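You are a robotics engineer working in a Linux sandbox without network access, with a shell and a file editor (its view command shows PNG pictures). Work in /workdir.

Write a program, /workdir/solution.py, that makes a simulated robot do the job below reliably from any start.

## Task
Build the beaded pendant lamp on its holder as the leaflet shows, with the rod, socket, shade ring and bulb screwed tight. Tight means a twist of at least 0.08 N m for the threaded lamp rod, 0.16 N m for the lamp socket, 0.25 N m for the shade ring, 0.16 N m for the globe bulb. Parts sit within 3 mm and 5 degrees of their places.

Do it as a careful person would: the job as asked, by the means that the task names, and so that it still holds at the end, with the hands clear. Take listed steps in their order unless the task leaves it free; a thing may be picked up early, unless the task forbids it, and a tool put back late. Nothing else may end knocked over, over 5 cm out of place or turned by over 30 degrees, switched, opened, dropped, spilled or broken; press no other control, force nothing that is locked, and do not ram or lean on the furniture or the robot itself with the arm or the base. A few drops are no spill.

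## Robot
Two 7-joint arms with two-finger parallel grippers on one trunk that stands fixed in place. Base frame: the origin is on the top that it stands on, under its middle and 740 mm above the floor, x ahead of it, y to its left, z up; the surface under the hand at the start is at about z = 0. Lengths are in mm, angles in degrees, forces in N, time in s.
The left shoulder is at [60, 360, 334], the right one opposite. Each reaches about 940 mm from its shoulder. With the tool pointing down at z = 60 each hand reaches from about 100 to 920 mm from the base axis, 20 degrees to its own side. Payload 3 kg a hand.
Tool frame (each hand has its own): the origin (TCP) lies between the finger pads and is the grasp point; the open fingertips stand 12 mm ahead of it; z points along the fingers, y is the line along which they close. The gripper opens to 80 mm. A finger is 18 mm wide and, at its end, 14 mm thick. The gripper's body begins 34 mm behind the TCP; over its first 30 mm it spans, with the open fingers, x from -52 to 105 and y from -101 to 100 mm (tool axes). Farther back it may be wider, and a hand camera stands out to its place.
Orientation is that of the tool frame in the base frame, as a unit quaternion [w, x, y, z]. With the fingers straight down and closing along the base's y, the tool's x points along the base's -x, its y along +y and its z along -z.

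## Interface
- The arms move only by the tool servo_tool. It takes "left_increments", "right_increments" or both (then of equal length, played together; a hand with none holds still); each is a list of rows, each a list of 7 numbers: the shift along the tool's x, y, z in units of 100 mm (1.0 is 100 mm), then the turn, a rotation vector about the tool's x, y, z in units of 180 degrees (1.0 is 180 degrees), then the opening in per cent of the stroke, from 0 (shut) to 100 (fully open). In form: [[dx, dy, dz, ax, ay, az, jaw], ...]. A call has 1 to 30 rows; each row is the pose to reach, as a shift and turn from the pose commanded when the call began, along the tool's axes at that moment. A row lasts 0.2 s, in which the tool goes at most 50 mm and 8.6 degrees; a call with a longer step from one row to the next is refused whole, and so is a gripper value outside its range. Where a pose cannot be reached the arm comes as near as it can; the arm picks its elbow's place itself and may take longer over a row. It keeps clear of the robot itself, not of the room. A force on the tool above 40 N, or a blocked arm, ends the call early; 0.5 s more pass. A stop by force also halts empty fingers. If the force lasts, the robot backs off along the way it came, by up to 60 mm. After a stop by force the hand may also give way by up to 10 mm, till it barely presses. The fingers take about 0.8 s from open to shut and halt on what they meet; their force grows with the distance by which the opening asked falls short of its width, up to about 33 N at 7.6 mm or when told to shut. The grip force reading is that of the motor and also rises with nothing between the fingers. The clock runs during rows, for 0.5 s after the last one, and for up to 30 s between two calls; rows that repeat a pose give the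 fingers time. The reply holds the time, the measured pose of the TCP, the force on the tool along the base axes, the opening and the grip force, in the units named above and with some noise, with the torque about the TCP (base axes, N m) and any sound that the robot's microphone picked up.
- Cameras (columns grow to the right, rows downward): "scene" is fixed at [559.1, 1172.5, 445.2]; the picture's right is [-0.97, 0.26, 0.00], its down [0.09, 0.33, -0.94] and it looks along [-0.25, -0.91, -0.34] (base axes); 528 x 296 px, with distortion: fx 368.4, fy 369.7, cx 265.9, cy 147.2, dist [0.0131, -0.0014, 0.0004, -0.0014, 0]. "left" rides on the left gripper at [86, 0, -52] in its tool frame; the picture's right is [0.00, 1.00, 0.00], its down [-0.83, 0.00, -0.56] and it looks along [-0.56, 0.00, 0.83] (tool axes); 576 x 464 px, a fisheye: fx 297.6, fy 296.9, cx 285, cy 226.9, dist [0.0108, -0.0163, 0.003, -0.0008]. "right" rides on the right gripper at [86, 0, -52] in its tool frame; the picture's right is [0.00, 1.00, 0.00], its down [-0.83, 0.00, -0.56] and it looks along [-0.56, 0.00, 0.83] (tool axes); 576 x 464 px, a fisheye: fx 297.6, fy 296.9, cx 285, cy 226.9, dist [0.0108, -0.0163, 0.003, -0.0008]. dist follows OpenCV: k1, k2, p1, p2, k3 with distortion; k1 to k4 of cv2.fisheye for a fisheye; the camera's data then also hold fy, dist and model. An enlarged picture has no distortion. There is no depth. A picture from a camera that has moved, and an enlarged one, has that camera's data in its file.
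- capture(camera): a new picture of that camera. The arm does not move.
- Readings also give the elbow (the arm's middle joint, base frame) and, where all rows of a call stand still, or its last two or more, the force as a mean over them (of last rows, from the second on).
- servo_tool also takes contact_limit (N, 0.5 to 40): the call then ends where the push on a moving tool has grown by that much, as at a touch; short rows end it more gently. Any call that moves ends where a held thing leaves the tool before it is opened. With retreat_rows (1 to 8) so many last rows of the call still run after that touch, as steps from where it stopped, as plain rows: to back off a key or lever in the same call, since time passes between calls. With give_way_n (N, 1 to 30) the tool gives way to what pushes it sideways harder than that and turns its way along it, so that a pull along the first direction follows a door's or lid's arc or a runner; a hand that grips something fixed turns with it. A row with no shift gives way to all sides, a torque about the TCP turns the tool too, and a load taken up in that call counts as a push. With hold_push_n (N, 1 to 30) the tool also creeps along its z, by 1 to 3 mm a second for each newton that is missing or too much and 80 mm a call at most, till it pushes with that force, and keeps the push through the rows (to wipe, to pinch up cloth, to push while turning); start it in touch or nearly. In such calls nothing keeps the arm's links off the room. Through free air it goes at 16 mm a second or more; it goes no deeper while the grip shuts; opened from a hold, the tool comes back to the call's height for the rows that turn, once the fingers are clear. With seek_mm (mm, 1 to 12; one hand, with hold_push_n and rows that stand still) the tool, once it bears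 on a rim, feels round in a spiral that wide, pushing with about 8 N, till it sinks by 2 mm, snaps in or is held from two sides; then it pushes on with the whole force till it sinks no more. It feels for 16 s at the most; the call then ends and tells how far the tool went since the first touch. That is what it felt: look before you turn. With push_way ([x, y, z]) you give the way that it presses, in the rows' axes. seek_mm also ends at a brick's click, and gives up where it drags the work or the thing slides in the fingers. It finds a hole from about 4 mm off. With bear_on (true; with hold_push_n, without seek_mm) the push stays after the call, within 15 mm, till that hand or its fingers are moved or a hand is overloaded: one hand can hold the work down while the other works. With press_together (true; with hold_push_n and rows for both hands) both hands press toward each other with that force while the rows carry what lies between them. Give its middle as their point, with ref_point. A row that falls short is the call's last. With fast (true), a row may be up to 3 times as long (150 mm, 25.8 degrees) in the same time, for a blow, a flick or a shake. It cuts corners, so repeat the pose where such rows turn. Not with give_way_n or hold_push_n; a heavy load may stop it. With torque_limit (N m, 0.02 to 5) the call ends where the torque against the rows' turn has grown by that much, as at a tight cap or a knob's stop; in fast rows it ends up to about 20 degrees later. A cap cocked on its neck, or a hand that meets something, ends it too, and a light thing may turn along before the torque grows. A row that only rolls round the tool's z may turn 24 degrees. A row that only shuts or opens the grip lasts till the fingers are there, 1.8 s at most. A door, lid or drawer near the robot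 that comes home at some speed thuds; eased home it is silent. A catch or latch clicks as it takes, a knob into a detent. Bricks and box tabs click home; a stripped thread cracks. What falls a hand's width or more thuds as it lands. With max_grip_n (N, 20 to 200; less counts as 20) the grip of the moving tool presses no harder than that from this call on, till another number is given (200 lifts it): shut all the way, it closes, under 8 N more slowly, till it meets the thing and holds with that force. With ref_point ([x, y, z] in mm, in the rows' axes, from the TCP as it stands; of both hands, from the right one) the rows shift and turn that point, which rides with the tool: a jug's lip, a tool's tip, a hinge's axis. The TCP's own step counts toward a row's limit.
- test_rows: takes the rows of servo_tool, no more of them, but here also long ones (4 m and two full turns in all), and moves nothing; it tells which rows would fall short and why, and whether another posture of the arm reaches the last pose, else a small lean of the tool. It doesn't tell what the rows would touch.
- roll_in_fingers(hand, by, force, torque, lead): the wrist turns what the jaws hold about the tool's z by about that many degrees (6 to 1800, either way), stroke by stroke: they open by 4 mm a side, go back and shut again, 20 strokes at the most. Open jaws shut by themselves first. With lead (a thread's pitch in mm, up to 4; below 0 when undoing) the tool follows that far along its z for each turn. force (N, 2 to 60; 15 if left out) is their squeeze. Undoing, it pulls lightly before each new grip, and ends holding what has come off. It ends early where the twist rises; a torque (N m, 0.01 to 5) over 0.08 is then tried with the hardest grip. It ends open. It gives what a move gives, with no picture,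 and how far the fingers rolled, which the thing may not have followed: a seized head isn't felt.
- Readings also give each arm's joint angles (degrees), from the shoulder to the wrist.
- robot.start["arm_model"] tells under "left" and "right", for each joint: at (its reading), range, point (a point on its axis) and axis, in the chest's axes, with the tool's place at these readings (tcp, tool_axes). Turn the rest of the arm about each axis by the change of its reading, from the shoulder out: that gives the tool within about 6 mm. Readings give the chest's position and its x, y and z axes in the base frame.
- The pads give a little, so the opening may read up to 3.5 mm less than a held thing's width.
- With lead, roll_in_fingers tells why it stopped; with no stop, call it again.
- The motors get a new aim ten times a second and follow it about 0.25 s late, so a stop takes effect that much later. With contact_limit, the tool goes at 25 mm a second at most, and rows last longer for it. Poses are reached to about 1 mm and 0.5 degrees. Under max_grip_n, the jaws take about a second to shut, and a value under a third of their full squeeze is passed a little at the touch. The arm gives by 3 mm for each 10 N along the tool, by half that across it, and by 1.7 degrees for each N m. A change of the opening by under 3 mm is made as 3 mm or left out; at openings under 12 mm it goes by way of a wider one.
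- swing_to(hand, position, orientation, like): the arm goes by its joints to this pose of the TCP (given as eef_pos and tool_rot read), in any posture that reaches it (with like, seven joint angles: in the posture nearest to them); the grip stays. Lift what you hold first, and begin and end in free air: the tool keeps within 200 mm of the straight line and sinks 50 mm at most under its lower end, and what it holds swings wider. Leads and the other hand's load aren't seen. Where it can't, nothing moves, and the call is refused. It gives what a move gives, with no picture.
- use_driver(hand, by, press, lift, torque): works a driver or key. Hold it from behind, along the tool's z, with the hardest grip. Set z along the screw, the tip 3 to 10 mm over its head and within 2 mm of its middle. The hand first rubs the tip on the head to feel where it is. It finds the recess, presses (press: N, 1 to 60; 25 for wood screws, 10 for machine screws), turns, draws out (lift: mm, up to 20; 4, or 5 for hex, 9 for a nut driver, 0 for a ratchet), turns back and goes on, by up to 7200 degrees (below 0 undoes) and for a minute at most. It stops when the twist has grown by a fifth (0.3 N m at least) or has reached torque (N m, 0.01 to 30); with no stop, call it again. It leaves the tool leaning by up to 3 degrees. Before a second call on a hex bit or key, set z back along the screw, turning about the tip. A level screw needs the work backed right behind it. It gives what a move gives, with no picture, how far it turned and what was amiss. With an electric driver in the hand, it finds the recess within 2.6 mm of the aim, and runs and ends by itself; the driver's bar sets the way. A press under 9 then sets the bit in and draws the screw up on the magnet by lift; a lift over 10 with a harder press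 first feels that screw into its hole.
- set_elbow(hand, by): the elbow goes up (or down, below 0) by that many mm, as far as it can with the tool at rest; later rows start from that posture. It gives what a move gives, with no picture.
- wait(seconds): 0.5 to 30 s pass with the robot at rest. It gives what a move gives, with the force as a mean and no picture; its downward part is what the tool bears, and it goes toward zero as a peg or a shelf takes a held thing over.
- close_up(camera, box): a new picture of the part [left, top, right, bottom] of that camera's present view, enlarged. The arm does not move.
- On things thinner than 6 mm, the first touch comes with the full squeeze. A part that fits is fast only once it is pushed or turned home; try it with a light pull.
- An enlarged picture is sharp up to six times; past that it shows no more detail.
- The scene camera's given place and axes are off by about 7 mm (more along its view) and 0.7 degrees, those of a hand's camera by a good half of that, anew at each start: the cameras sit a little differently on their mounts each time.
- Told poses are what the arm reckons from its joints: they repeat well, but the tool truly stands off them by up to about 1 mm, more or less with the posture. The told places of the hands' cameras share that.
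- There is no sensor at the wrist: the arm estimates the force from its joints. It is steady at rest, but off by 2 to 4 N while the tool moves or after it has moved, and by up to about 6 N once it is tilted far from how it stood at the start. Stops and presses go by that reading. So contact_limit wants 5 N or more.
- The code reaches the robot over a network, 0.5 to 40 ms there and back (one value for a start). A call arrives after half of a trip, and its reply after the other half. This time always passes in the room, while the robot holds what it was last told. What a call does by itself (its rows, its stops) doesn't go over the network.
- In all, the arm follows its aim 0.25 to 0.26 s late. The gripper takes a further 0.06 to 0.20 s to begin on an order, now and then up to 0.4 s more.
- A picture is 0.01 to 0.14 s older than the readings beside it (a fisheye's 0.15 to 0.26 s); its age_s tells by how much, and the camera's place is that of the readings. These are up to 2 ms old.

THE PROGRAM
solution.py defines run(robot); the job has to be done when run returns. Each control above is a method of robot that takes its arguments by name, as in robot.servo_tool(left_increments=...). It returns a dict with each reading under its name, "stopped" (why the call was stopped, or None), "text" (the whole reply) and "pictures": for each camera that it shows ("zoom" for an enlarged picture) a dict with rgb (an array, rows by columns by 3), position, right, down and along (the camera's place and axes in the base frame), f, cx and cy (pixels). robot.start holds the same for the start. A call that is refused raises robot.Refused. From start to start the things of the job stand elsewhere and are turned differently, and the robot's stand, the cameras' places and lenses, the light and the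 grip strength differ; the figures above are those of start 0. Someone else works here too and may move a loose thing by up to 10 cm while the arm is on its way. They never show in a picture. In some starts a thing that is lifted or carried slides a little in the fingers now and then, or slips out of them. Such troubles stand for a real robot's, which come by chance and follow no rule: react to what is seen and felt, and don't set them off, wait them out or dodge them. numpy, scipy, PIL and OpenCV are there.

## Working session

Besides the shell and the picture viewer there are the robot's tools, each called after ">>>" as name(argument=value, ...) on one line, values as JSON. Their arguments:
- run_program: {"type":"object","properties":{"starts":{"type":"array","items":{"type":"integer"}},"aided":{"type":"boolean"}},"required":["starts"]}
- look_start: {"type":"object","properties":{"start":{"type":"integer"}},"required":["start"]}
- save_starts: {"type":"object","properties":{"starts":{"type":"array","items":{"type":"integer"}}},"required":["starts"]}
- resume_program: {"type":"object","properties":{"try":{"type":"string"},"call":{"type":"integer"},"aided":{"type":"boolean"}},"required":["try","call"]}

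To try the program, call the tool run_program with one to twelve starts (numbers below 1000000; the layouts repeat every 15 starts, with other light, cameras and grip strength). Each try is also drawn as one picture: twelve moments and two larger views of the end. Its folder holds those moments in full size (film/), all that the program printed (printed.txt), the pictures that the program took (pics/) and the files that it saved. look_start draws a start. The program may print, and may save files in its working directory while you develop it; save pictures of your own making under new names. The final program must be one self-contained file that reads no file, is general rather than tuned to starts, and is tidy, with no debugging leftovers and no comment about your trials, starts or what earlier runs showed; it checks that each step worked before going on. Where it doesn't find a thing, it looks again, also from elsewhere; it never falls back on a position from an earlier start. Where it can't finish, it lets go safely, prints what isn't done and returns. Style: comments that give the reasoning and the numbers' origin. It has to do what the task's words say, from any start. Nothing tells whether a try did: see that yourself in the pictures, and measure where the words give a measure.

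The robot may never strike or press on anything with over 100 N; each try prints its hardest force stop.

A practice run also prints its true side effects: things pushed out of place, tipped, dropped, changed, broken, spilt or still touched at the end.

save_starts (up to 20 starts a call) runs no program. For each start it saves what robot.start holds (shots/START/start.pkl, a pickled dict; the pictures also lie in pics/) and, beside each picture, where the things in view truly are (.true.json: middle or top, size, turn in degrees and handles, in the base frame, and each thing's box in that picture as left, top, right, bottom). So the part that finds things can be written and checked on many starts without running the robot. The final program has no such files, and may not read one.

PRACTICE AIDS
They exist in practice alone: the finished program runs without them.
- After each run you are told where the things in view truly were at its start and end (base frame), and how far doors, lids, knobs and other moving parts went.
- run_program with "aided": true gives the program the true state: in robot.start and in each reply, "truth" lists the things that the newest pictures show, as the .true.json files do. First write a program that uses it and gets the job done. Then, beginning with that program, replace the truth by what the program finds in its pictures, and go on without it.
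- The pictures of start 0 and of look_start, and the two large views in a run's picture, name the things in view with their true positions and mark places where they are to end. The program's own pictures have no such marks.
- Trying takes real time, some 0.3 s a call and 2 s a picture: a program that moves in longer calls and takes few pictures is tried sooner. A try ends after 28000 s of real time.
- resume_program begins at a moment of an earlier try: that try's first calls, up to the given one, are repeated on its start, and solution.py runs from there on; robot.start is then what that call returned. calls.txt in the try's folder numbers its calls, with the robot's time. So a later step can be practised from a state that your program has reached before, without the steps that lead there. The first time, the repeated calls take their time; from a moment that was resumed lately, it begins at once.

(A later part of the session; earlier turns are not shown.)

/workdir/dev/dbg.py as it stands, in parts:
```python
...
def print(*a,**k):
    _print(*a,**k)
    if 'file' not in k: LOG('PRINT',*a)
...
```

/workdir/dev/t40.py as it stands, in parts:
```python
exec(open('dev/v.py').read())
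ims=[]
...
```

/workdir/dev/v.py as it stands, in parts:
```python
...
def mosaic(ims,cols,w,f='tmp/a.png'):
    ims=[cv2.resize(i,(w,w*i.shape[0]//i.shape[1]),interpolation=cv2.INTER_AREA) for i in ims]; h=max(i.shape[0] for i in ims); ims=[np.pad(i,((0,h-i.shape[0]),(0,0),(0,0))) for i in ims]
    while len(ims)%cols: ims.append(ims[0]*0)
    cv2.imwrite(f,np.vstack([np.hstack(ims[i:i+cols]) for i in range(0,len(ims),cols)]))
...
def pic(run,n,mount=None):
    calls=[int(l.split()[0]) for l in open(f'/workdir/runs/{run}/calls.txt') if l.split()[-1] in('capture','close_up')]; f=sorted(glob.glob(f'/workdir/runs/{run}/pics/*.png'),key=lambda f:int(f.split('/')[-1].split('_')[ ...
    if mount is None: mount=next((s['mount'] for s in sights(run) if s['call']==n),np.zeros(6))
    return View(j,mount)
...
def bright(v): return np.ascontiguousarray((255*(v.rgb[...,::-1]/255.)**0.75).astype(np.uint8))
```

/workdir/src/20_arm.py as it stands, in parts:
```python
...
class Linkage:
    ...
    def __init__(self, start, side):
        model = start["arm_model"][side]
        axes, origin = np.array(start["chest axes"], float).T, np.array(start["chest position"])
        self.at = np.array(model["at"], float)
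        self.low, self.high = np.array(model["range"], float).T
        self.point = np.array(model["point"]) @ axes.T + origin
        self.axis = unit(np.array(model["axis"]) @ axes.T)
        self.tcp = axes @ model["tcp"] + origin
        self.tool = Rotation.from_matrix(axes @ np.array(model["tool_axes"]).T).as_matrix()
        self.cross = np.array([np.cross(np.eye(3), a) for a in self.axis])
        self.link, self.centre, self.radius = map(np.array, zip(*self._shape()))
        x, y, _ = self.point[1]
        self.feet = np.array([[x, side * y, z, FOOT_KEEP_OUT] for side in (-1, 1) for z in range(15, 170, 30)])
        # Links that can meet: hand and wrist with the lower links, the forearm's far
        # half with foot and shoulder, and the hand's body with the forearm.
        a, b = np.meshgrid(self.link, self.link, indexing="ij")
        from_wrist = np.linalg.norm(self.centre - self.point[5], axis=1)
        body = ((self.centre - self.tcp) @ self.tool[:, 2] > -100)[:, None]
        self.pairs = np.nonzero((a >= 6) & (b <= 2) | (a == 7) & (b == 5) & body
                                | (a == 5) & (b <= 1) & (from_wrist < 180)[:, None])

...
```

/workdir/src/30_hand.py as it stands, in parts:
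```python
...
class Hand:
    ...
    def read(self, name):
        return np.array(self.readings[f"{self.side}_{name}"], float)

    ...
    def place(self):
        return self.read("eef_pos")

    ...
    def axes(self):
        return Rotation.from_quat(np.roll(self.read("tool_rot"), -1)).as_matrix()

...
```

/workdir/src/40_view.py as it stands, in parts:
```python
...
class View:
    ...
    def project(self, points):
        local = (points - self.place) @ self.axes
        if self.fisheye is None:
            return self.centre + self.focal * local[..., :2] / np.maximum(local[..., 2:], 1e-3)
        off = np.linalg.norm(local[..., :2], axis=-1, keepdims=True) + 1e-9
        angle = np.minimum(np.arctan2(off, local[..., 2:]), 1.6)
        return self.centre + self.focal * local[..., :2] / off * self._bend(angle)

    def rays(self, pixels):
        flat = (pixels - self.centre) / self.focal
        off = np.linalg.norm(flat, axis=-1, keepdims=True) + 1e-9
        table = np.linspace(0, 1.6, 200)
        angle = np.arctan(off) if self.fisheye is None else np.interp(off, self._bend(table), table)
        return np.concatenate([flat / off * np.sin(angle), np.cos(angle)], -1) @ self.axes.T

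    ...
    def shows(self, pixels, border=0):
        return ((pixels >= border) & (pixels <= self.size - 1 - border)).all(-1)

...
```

```bash
cd /workdir && cat > tmp/lf.py <<'E'
import cv2,glob,numpy as np
fs=sorted(glob.glob('runs/046_start113/film/*.png'))
ims=[cv2.imread(f) for f in fs]
g=lambda i:cv2.cvtColor(i,cv2.COLOR_BGR2GRAY)
t=g(ims[3])[215:275,200:290]
for f,i in zip(fs,ims):
    r=cv2.matchTemplate(g(i)[195:295,180:310],t,cv2.TM_CCOEFF_NORMED); _,m,_,p=cv2.minMaxLoc(r); print(f,round(m,2),np.array(p)-20)
out=np.hstack([cv2.resize(ims[k][20:320,170:470],(450,450)) for k in(8,9,10)]); cv2.imwrite('tmp/a.png',out)
E
python3 tmp/lf.py; awk '$2>900 && $2<1215' runs/046_start113/calls.txt | awk '{printf "%s:%s:%s ", $1,$2,substr($NF,1,4)}'
```

```text
runs/046_start113/film/00_0s.png 0.98 [0 0]
runs/046_start113/film/01_36s.png 1.0 [0 0]
runs/046_start113/film/02_73s.png 1.0 [0 0]
runs/046_start113/film/03_108s.png 1.0 [0 0]
runs/046_start113/film/04_153s.png 1.0 [0 0]
runs/046_start113/film/05_213s.png 0.99 [0 0]
runs/046_start113/film/06_369s.png 1.0 [0 0]
runs/046_start113/film/07_551s.png 1.0 [0 0]
runs/046_start113/film/08_773s.png 1.0 [0 0]
runs/046_start113/film/09_996s.png 0.99 [0 0]
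runs/046_start113/film/10_1211s.png 0.98 [-4  3]
runs/046_start113/film/11_1379s.png 0.97 [-4  3]
641:945.8:roll 642:984.6:roll 643:984.6:test 644:985.9:serv 645:987.0:wait 646:987.0:capt 647:987.1:clos 648:991.4:serv 649:993.3:swin 650:994.1:serv 651:994.1:test 652:995.1:wait 653:995.2:capt 654:995.2:clos 655:996.1:serv 656:999.1:serv 657:1000.4:serv 658:1000.5:test 659:1001.8:serv 660:1005.7:swin 661:1007.2:swin 662:1008.6:swin 663:1010.9:serv 664:1010.9:test 665:1012.5:serv 666:1015.7:swin 667:1016.5:serv 668:1016.5:test 669:1017.5:wait 670:1017.6:capt 671:1017.9:clos 672:1018.8:clos 673:1023.0:serv 674:1025.4:swin 675:1027.7:swin 676:1028.4:serv 677:1028.5:test 678:1029.5:wait 679:1029.5:capt 680:1029.6:clos 681:1030.5:serv 682:1031.2:serv 683:1034.1:serv 684:1035.5:serv 685:1035.5:test 686:1036.9:serv 687:1038.8:swin 688:1040.4:swin 689:1042.1:swin 690:1042.8:serv 691:1042.8:test 692:1042.9:test 693:1044.7:serv 694:1045.7:wait 695:1045.7:capt 696:1045.8:clos 697:1047.7:serv 698:1048.4:serv 699:1049.2:serv 700:1050.2:wait 701:1050.2:capt 702:1051.6:serv 703:1055.3:serv 704:1056.9:serv 705:1058.4:serv 706:1059.5:wait 707:1059.5:capt 708:1059.5:clos 709:1087.1:serv 710:1089.1:swin 711:1090.9:swin 712:1092.7:swin 713:1094.0:swin 714:1094.7:serv 715:1095.5:serv 716:1096.2:serv 717:1096.3:test 718:1097.3:wait 719:1097.3:capt 720:1097.4:clos 721:1098.3:serv 722:1100.2:serv 723:1101.6:serv 724:1101.6:test 725:1103.0:serv 726:1107.6:swin 727:1109.1:swin 728:1110.3:swin 729:1115.4:serv 730:1117.0:swin 731:1118.3:swin 732:1119.8:swin 733:1120.5:serv 734:1120.6:test 735:1120.6:test 736:1122.0:serv 737:1123.0:wait 738:1123.0:capt 739:1123.1:clos 740:1124.6:serv 741:1125.3:serv 742:1126.4:wait 743:1126.4:capt 744:1126.5:clos 745:1127.3:serv 746:1128.1:serv 747:1128.8:serv 748:1132.4:serv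 749:1134.1:serv 750:1135.5:serv 751:1136.5:wait 752:1136.6:capt 753:1136.6:clos 754:1139.8:serv 755:1141.7:swin 756:1142.4:serv 757:1142.5:test 758:1143.5:wait 759:1143.5:capt 760:1143.6:clos 761:1144.8:serv 762:1147.7:serv 763:1211.2:roll 
```

View /workdir/tmp/a.png

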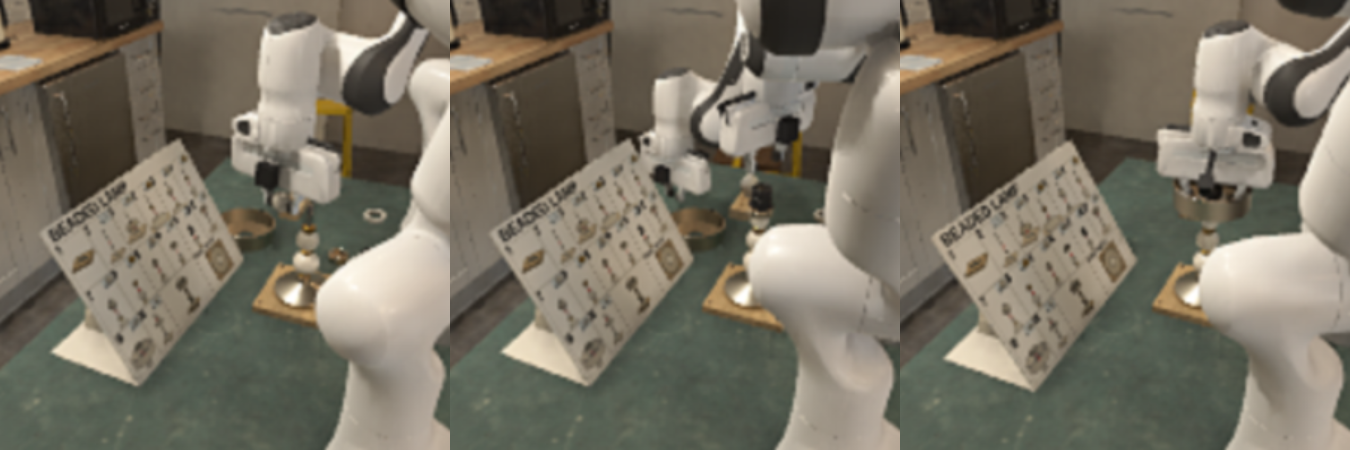

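```bash
cd /workdir && cat > tmp/lf2.py <<'E'
exec(open('dev/v.py').read())
run='046_start113'
ims=[]
for n in (653,670,679,695,701,707,719,738,743):
    v=pic(run,n,np.zeros(6)); im=bright(v); cv2.putText(im,str(n),(10,30),0,1,(0,255,255),2); ims.append(im); print(n,v.__dict__.keys() if n==653 else '', getattr(v,'position',None))
mosaic(ims,3,480)
E
python3 tmp/lf2.py
```

```text
653 dict_keys(['rgb', 'robot_balls', 'size', 'centre', 'focal', 'fisheye', 'told_place', 'told_axes', '_edges', '_free', '_heeded', 'place', 'axes']) None
670  None
679  None
695  None
701  None
707  None
719  None
738  None
743  None
```

View /workdir/tmp/a.png

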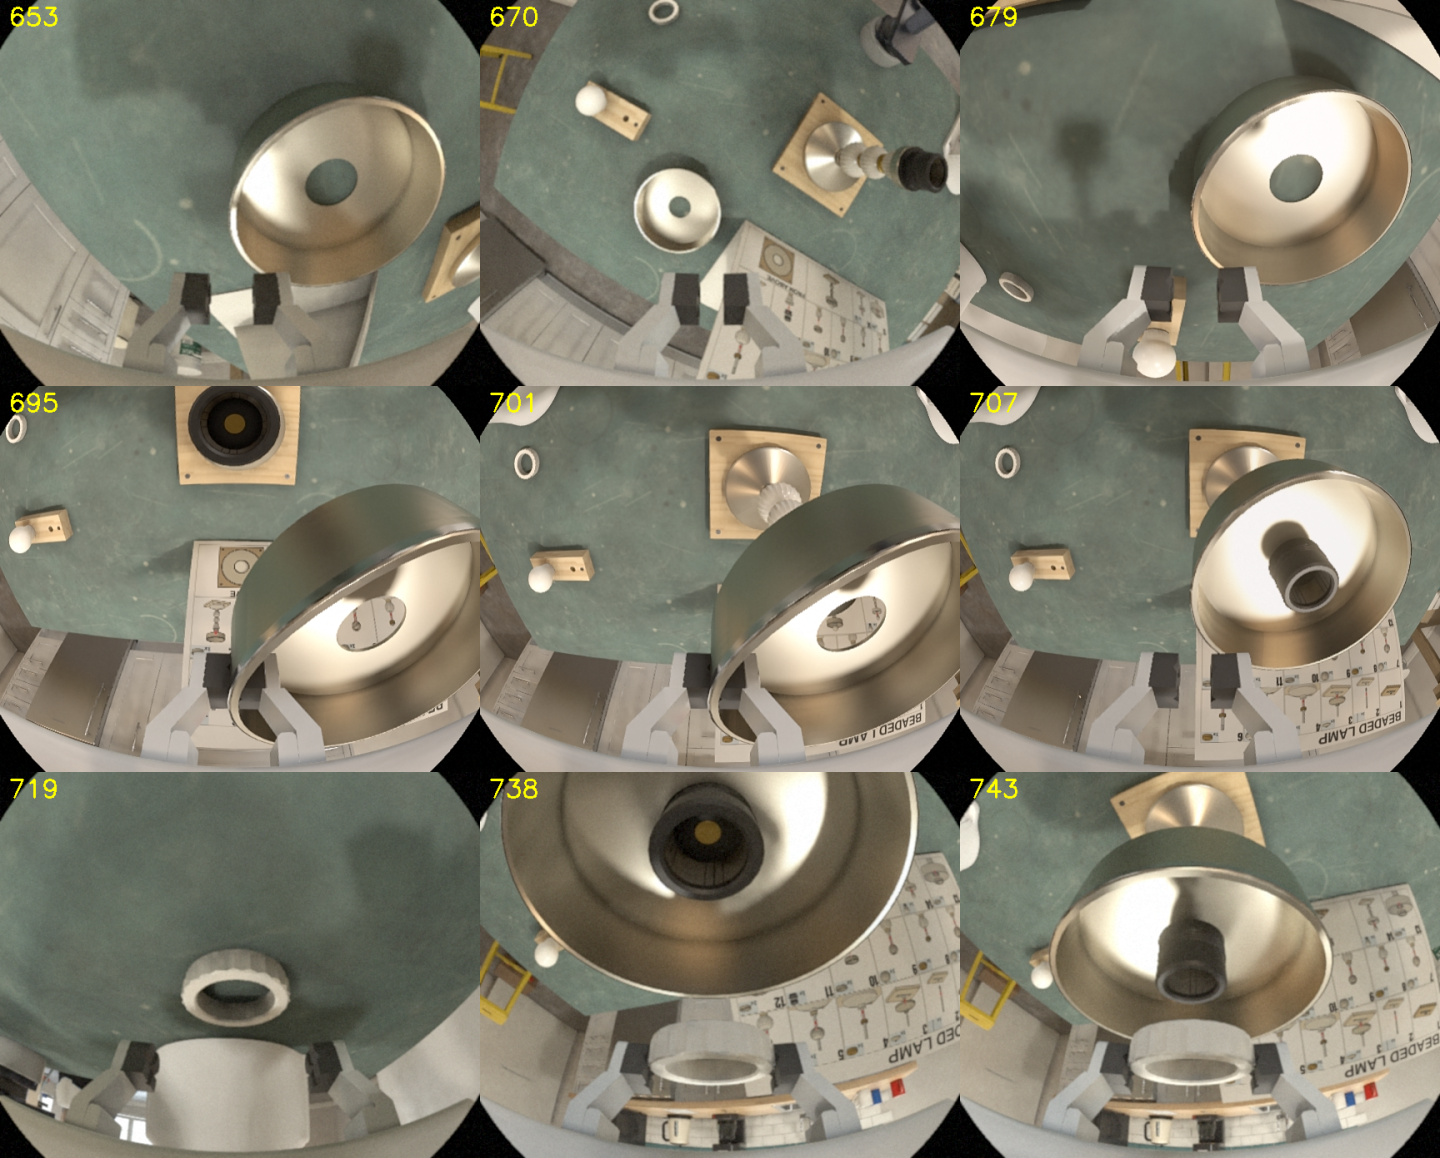

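```bash
cd /workdir && sed -n '/^class View/,/^class /p' src/*.py | head -120; cat > tmp/lf3.py <<'E'
exec(open('dev/v.py').read())
run='046_start113'
calls=[(int(l.split()[0]),l.split()[-1]) for l in open(f'/workdir/runs/{run}/calls.txt') if l.split()[-1] in('capture',)]
fs=sorted(glob.glob(f'/workdir/runs/{run}/pics/*.png'),key=lambda f:int(f.split('/')[-1].split('_')[0]))
print(len(calls),[f.split('/')[-1] for f in fs[-45:]])
E
python3 tmp/lf3.py
```

```text
class View:
    """A picture with its camera. The mount (shift in mm and turn in degrees, in the camera's
    own axes) says how the camera truly sits compared with its told pose."""

    def __init__(self, picture, mount, robot_balls=NO_BALLS):
        self.rgb, self.robot_balls = picture["rgb"], robot_balls
        self.size = np.array(self.rgb.shape[1::-1])
        self.centre = np.array([picture["cx"], picture["cy"]])
        self.focal = np.array([picture["f"], picture.get("fy", picture["f"])])
        self.fisheye = picture["dist"] if picture.get("model") == "fisheye" else None
        self.told_place = np.array(picture["position"], float)
        self.told_axes = Rotation.from_matrix(np.c_[picture["right"], picture["down"], picture["along"]]).as_matrix()
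        self._edges, self._free, self._heeded = {}, None, np.ones(self.rgb.shape[:2], np.float32)
        self.remount(mount)

    def remount(self, mount):
        self.place = self.told_place + self.told_axes @ mount[:3]
        self.axes = self.told_axes @ Rotation.from_rotvec(mount[3:], degrees=True).as_matrix()
        return self

    def _bend(self, angle):
        return angle * np.polyval([*self.fisheye[::-1], 1], angle ** 2)

    def project(self, points):
        local = (points - self.place) @ self.axes
        if self.fisheye is None:
            return self.centre + self.focal * local[..., :2] / np.maximum(local[..., 2:], 1e-3)
        off = np.linalg.norm(local[..., :2], axis=-1, keepdims=True) + 1e-9
        angle = np.minimum(np.arctan2(off, local[..., 2:]), 1.6)
        return self.centre + self.focal * local[..., :2] / off * self._bend(angle)

    def rays(self, pixels):
        flat = (pixels - self.centre) / self.focal
        off = np.linalg.norm(flat, axis=-1, keepdims=True) + 1e-9
        table = np.linspace(0, 1.6, 200)
        angle = np.arctan(off) if self.fisheye is None else np.interp(off, self._bend(table), table)
        return np.concatenate([flat / off * np.sin(angle), np.cos(angle)], -1) @ self.axes.T

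    def on_level(self, pixels, z):
        """Where the pixels' rays meet the height z; rays that never do end far away."""
        rays = self.rays(pixels)
        return self.place + rays * (self.place[2] - z) / np.maximum(-rays[..., 2:], 1e-3)

    def shows(self, pixels, border=0):
        return ((pixels >= border) & (pixels <= self.size - 1 - border)).all(-1)

    def scale(self, point):
        """Pixels for each mm at that point."""
        return np.abs(self.project(point + self.axes[:, 0] / 2) - self.project(point - self.axes[:, 0] / 2))[0]

    def unhidden(self, points):
        """Whether points lie in the picture, and not behind the robot."""
        if self._free is None:
            rays = self.rays(np.dstack(np.meshgrid(*(np.arange(2.0, n, 4) for n in self.size))))
            towards = self.robot_balls[:, :3] - self.place
            grazing = (towards ** 2).sum(1) - (1.3 * self.robot_balls[:, 3]) ** 2      # balls miss the corners
            ahead = grazing > 25 ** 2                           # not the camera's own housing
            self._free = (rays @ towards[ahead].T < np.sqrt(grazing[ahead])).all(2)
            self._free &= rays @ self.axes[:, 2] > 0.45         # the fisheye's corners are black
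        pixels = self.project(points)
        cells = np.clip(pixels // 4, 0, np.array(self._free.shape[::-1]) - 1).astype(int)
        return self.shows(pixels, 2) & self._free[cells[..., 1], cells[..., 0]]

    def colours(self):
        """Logarithms of red over green, of blue over green and of the brightness."""
        red, green, blue = cv2.split(np.log(cv2.GaussianBlur(self.rgb.astype(np.float32), (0, 0), 1.2) + 8))
        return np.dstack([red - green, blue - green, (red + green + blue) / 3])

    def edges(self, blur):
        """The picture's structure tensor at that blur in pixels: two channels for the edges'
        doubled direction and one for their strength. Logarithms make it alike in any light."""
        blur = round(1.25 ** round(np.log(max(blur, 1)) / np.log(1.25)), 2)
        if blur not in self._edges:
            smooth = cv2.GaussianBlur(np.log(self.rgb.astype(np.float32) + 12), (0, 0), blur)
            x, y = (cv2.Sobel(smooth, -1, *order, scale=blur / 8) for order in ((1, 0), (0, 1)))
            self._edges[blur] = cv2.merge([cv2.transform(channel, np.ones((1, 3)) / 3) * self._heeded
                                           for channel in (x * x - y * y, 2 * x * y, x * x + y * y)])
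        return self._edges[blur]

    def without(self, things):
        """The same view, blind to edges within 3 mm of those of known things."""
        view = copy.copy(self)
        view._edges, view._heeded = {}, self._heeded.copy()
        for thing in things:
            radius, pixels = int(3 * self.scale(thing.middle)) + 1, self.project(thing.edges(self.place))
            for x, y in pixels[self.shows(pixels)].astype(int).tolist():
                cv2.circle(view._heeded, (x, y), radius, 0, -1)
        return view

    def trace(self, points, along):
        """An outline in the picture: the indices of the points kept, their pixels and normals."""
        pixels = self.project(points)
        normals = unit(self.project(points + 0.1 * along) - pixels)[:, ::-1] * [1, -1]
        spacing = np.clip(np.ptp(points, axis=0).max() / 25, 0.7, 1.4) * self.scale(points.mean(0))
        cells = np.round(pixels / max(spacing, 2)) @ [1, 9999]
        kept = np.unique(cells, return_index=True)[1]           # where points crowd, one stands for all
        return kept, pixels[kept], normals[kept]


def sample(image, pixels):
    """An image's values at a row or a grid of pixels."""
    values = cv2.remap(image, np.float32(pixels if pixels.ndim == 3 else pixels[None]), None, cv2.INTER_LINEAR)
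    return values if pixels.ndim == 3 else values[0]


FAINT = 0.02 ** 2       # edge strength that counts half: a step of about 5 % in brightness


def doubled(normals):
    return np.c_[normals[:, 0] ** 2 - normals[:, 1] ** 2, 2 * normals[:, 0] * normals[:, 1]]


def agreement(view, outline, blur):
    """How well the picture's edges follow an outline: near 1 on true edges, 0 by chance.
    Edges that all run one way, such as the table's, make no more than 0.35."""
    _, pixels, normals = view.trace(*outline)
    edges = sample(view.edges(blur * view.scale(outline[0].mean(0))), pixels)
    agree = np.sum(edges[:, :2] * doubled(normals), 1) / (edges[:, 2] + FAINT)
    facing = (normals @ turn(UP, np.arange(0, 180, 15.0))[:, :2, 0].T) ** 2
    return min(agree.mean(), (agree @ facing / facing.sum(0)).min() + 0.35)
86 ['664_left.png', '665_zoom.png', '671_left.png', '672_zoom.png', '680_left.png', '681_zoom.png', '687_left.png', '688_zoom.png', '697_left.png', '698_zoom.png', '704_right.png', '705_zoom.png', '722_right.png', '723_zoom.png', '724_zoom.png', '731_left.png', '732_zoom.png', '747_left.png', '748_zoom.png', '754_left.png', '760_left.png', '761_zoom.png', '772_right.png', '773_zoom.png', '795_right.png', '796_zoom.png', '800_right.png', '801_zoom.png', '809_right.png', '810_zoom.png', '816_right.png', '817_zoom.png', '826_right.png', '827_zoom.png', '836_right.png', '837_zoom.png', '851_right.png', '852_zoom.png', '855_right.png', '863_right.png', '864_zoom.png', '870_right.png', '871_zoom.png', '879_right.png', '880_zoom.png']
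```

```bash
cd /workdir && cat > tmp/lf4.py <<'E'
exec(open('dev/v.py').read())
run='046_start113'
calls=[int(l.split()[0]) for l in open(f'/workdir/runs/{run}/calls.txt') if l.split()[-1] in('capture',)]
ims=[]
# top-down rectification of the table round the leaflet's near corner, 1 px = 0.6 mm
X,Y=np.meshgrid(np.arange(380,680,0.65),np.arange(-280,20,0.65),indexing='ij')
P=np.dstack([X,Y,0*X])
pre=[n for n in calls if n<653]
def rect(n):
    v=pic(run,n,np.zeros(6)); px=v.project(P).astype(np.float32); im=cv2.remap(bright(v),px,None,cv2.INTER_LINEAR)
    for x in range(400,680,50): cv2.line(im,(0,int((x-380)/.65)),(461,int((x-380)/.65)),(0,0,255),1)
    for y in range(-250,20,50): cv2.line(im,(int((y+280)/.65),0),(int((y+280)/.65),461),(0,0,255),1)
    cv2.putText(im,f'{n} {v.place.round().astype(int)}',(5,25),0,.7,(0,255,255),2); return im,v
good=[]
for n in calls:
    v=pic(run,n,np.zeros(6)); c=np.array([[490.,-70,0]])
    if v.shows(v.project(c),40).all() and (v.rays(v.project(c))@v.axes[:,2])>0.7: good.append(n)
print(good)
sel=[n for n in good if n<653][-3:]+[653,670,679,695,701,707]
mosaic([rect(n)[0] for n in sel],3,461)
E
python3 tmp/lf4.py
```

```text
[7, 12, 17, 23, 31, 35, 40, 59, 65, 111, 137, 190, 217, 223, 225, 233, 241, 250, 322, 336, 340, 349, 425, 432, 457, 504, 513, 543, 552, 578, 582, 589, 615, 621, 630, 637, 653, 670, 695, 701, 707, 738, 743, 752, 759, 768, 793, 797, 804, 811, 819]
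```

View /workdir/tmp/a.png

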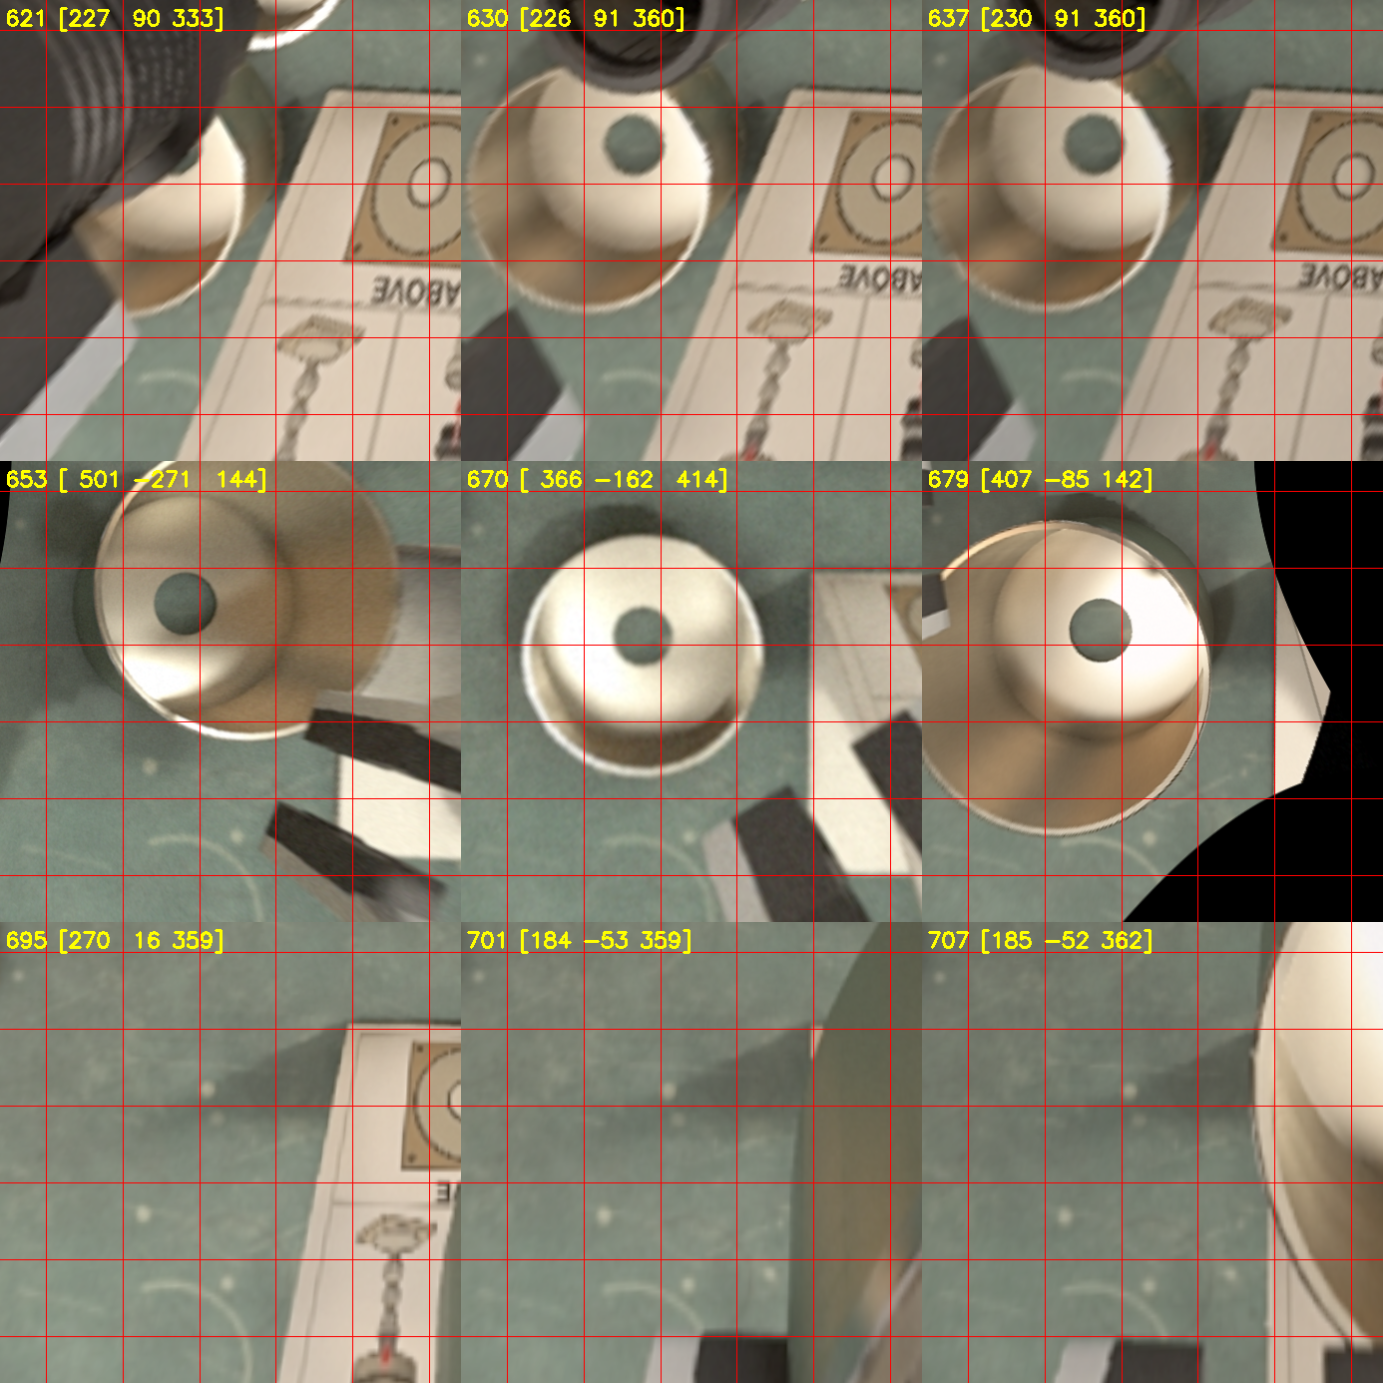

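```bash
cd /workdir && wc -l src/*.py && grep -n "def \|^class " src/[5-9]*.py | head -150
```

```text
   109 src/10_geometry.py
   282 src/20_arm.py
   207 src/30_hand.py
   184 src/35_parts.py
   271 src/40_view.py
    43 src/45_holder.py
    82 src/46_fixtures.py
   295 src/50_scene.py
   496 src/60_job.py
  1969 total
src/50_scene.py:10:class Thing:
src/50_scene.py:13:    def __init__(self, part, pose):
src/50_scene.py:17:    def middle(self):
src/50_scene.py:20:    def distance(self, points):
src/50_scene.py:23:    def edges(self, eye):
src/50_scene.py:31:def resting_spread(pose):
src/50_scene.py:36:def in_the_way(solids, points, eye):
src/50_scene.py:42:class Scene:
src/50_scene.py:45:    def __init__(self, hands, rng):
src/50_scene.py:53:    def lamp(self):
src/50_scene.py:56:    def round_about(self, but=None):
src/50_scene.py:59:    def solids(self):
src/50_scene.py:62:    def missing(self):
src/50_scene.py:65:    def unknown(self):
src/50_scene.py:69:    def forget(self, thing, reach):
src/50_scene.py:74:    def room(self, places):
src/50_scene.py:78:    def free_spots(self, part):
src/50_scene.py:90:    def look_from(self, eyes, target, rolls, solids, hands=None):
src/50_scene.py:100:    def survey(self):
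src/50_scene.py:127:    def find_leaflet(self, looks):
src/50_scene.py:135:    def gauge(self, hand, far_views, place, yaw):
src/50_scene.py:155:    def search(self, wanted, near, spread, fallen):
src/50_scene.py:177:    def scan(self, hand, lost, likely):
src/50_scene.py:204:    def recognise(self, view, point, size, suspects):
src/50_scene.py:214:    def note(self, part, guess, suspects=()):
src/50_scene.py:229:    def look_in_block(self, hand, view, part, suspects):
src/50_scene.py:248:    def suspects(self, hand, view, part, interest):
src/50_scene.py:272:    def confirm(self, part, suspect):
src/60_job.py:13:def in_tool(pose, place, axes):
src/60_job.py:17:def in_base(hold, place, axes):
src/60_job.py:21:def upright(axis):
src/60_job.py:26:def headroom(axes):
src/60_job.py:32:def gape(part, lean):
src/60_job.py:37:def grips(thing, lean, heading):
src/60_job.py:59:class Builder:
src/60_job.py:62:    def __init__(self, robot):
src/60_job.py:77:    def build(self):
src/60_job.py:95:    def advance(self, step):
src/60_job.py:109:    def has_landed(self, step):
src/60_job.py:115:    def fetch(self, step):
src/60_job.py:132:    def find(self, part):
src/60_job.py:145:    def ways_to_take(self, hand, thing, lean, sweep=0.0):
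src/60_job.py:158:    def heights(self, step, hold):
src/60_job.py:164:    def ways_to_lamp(self, hand, step, hold):
src/60_job.py:170:    def ways_to_table(self, spot, pitch):
src/60_job.py:186:    def plan(self, thing, step):
src/60_job.py:204:    def close_in(self, hand, thing, ways, opening):
src/60_job.py:231:    def pick(self, hand, thing, lean):
src/60_job.py:249:    def draw_out(self, thing):
src/60_job.py:272:    def lift(self, by):
src/60_job.py:280:    def holds(self):
src/60_job.py:284:    def let_go(self):
src/60_job.py:288:    def back_off(self):
src/60_job.py:301:    def set_down(self, taker):
src/60_job.py:335:    def see_hold(self):
src/60_job.py:362:    def tool_for(self, foot, axes):
src/60_job.py:374:    def see_lamp(self):
src/60_job.py:394:    def put_on(self, step):
src/60_job.py:408:        def short():
src/60_job.py:421:    def check_seat(self, step, above):
src/60_job.py:442:    def tighten(self, step):
src/60_job.py:474:    def finish(self):
src/60_job.py:484:    def lower(self):
src/60_job.py:490:def run(robot):
```

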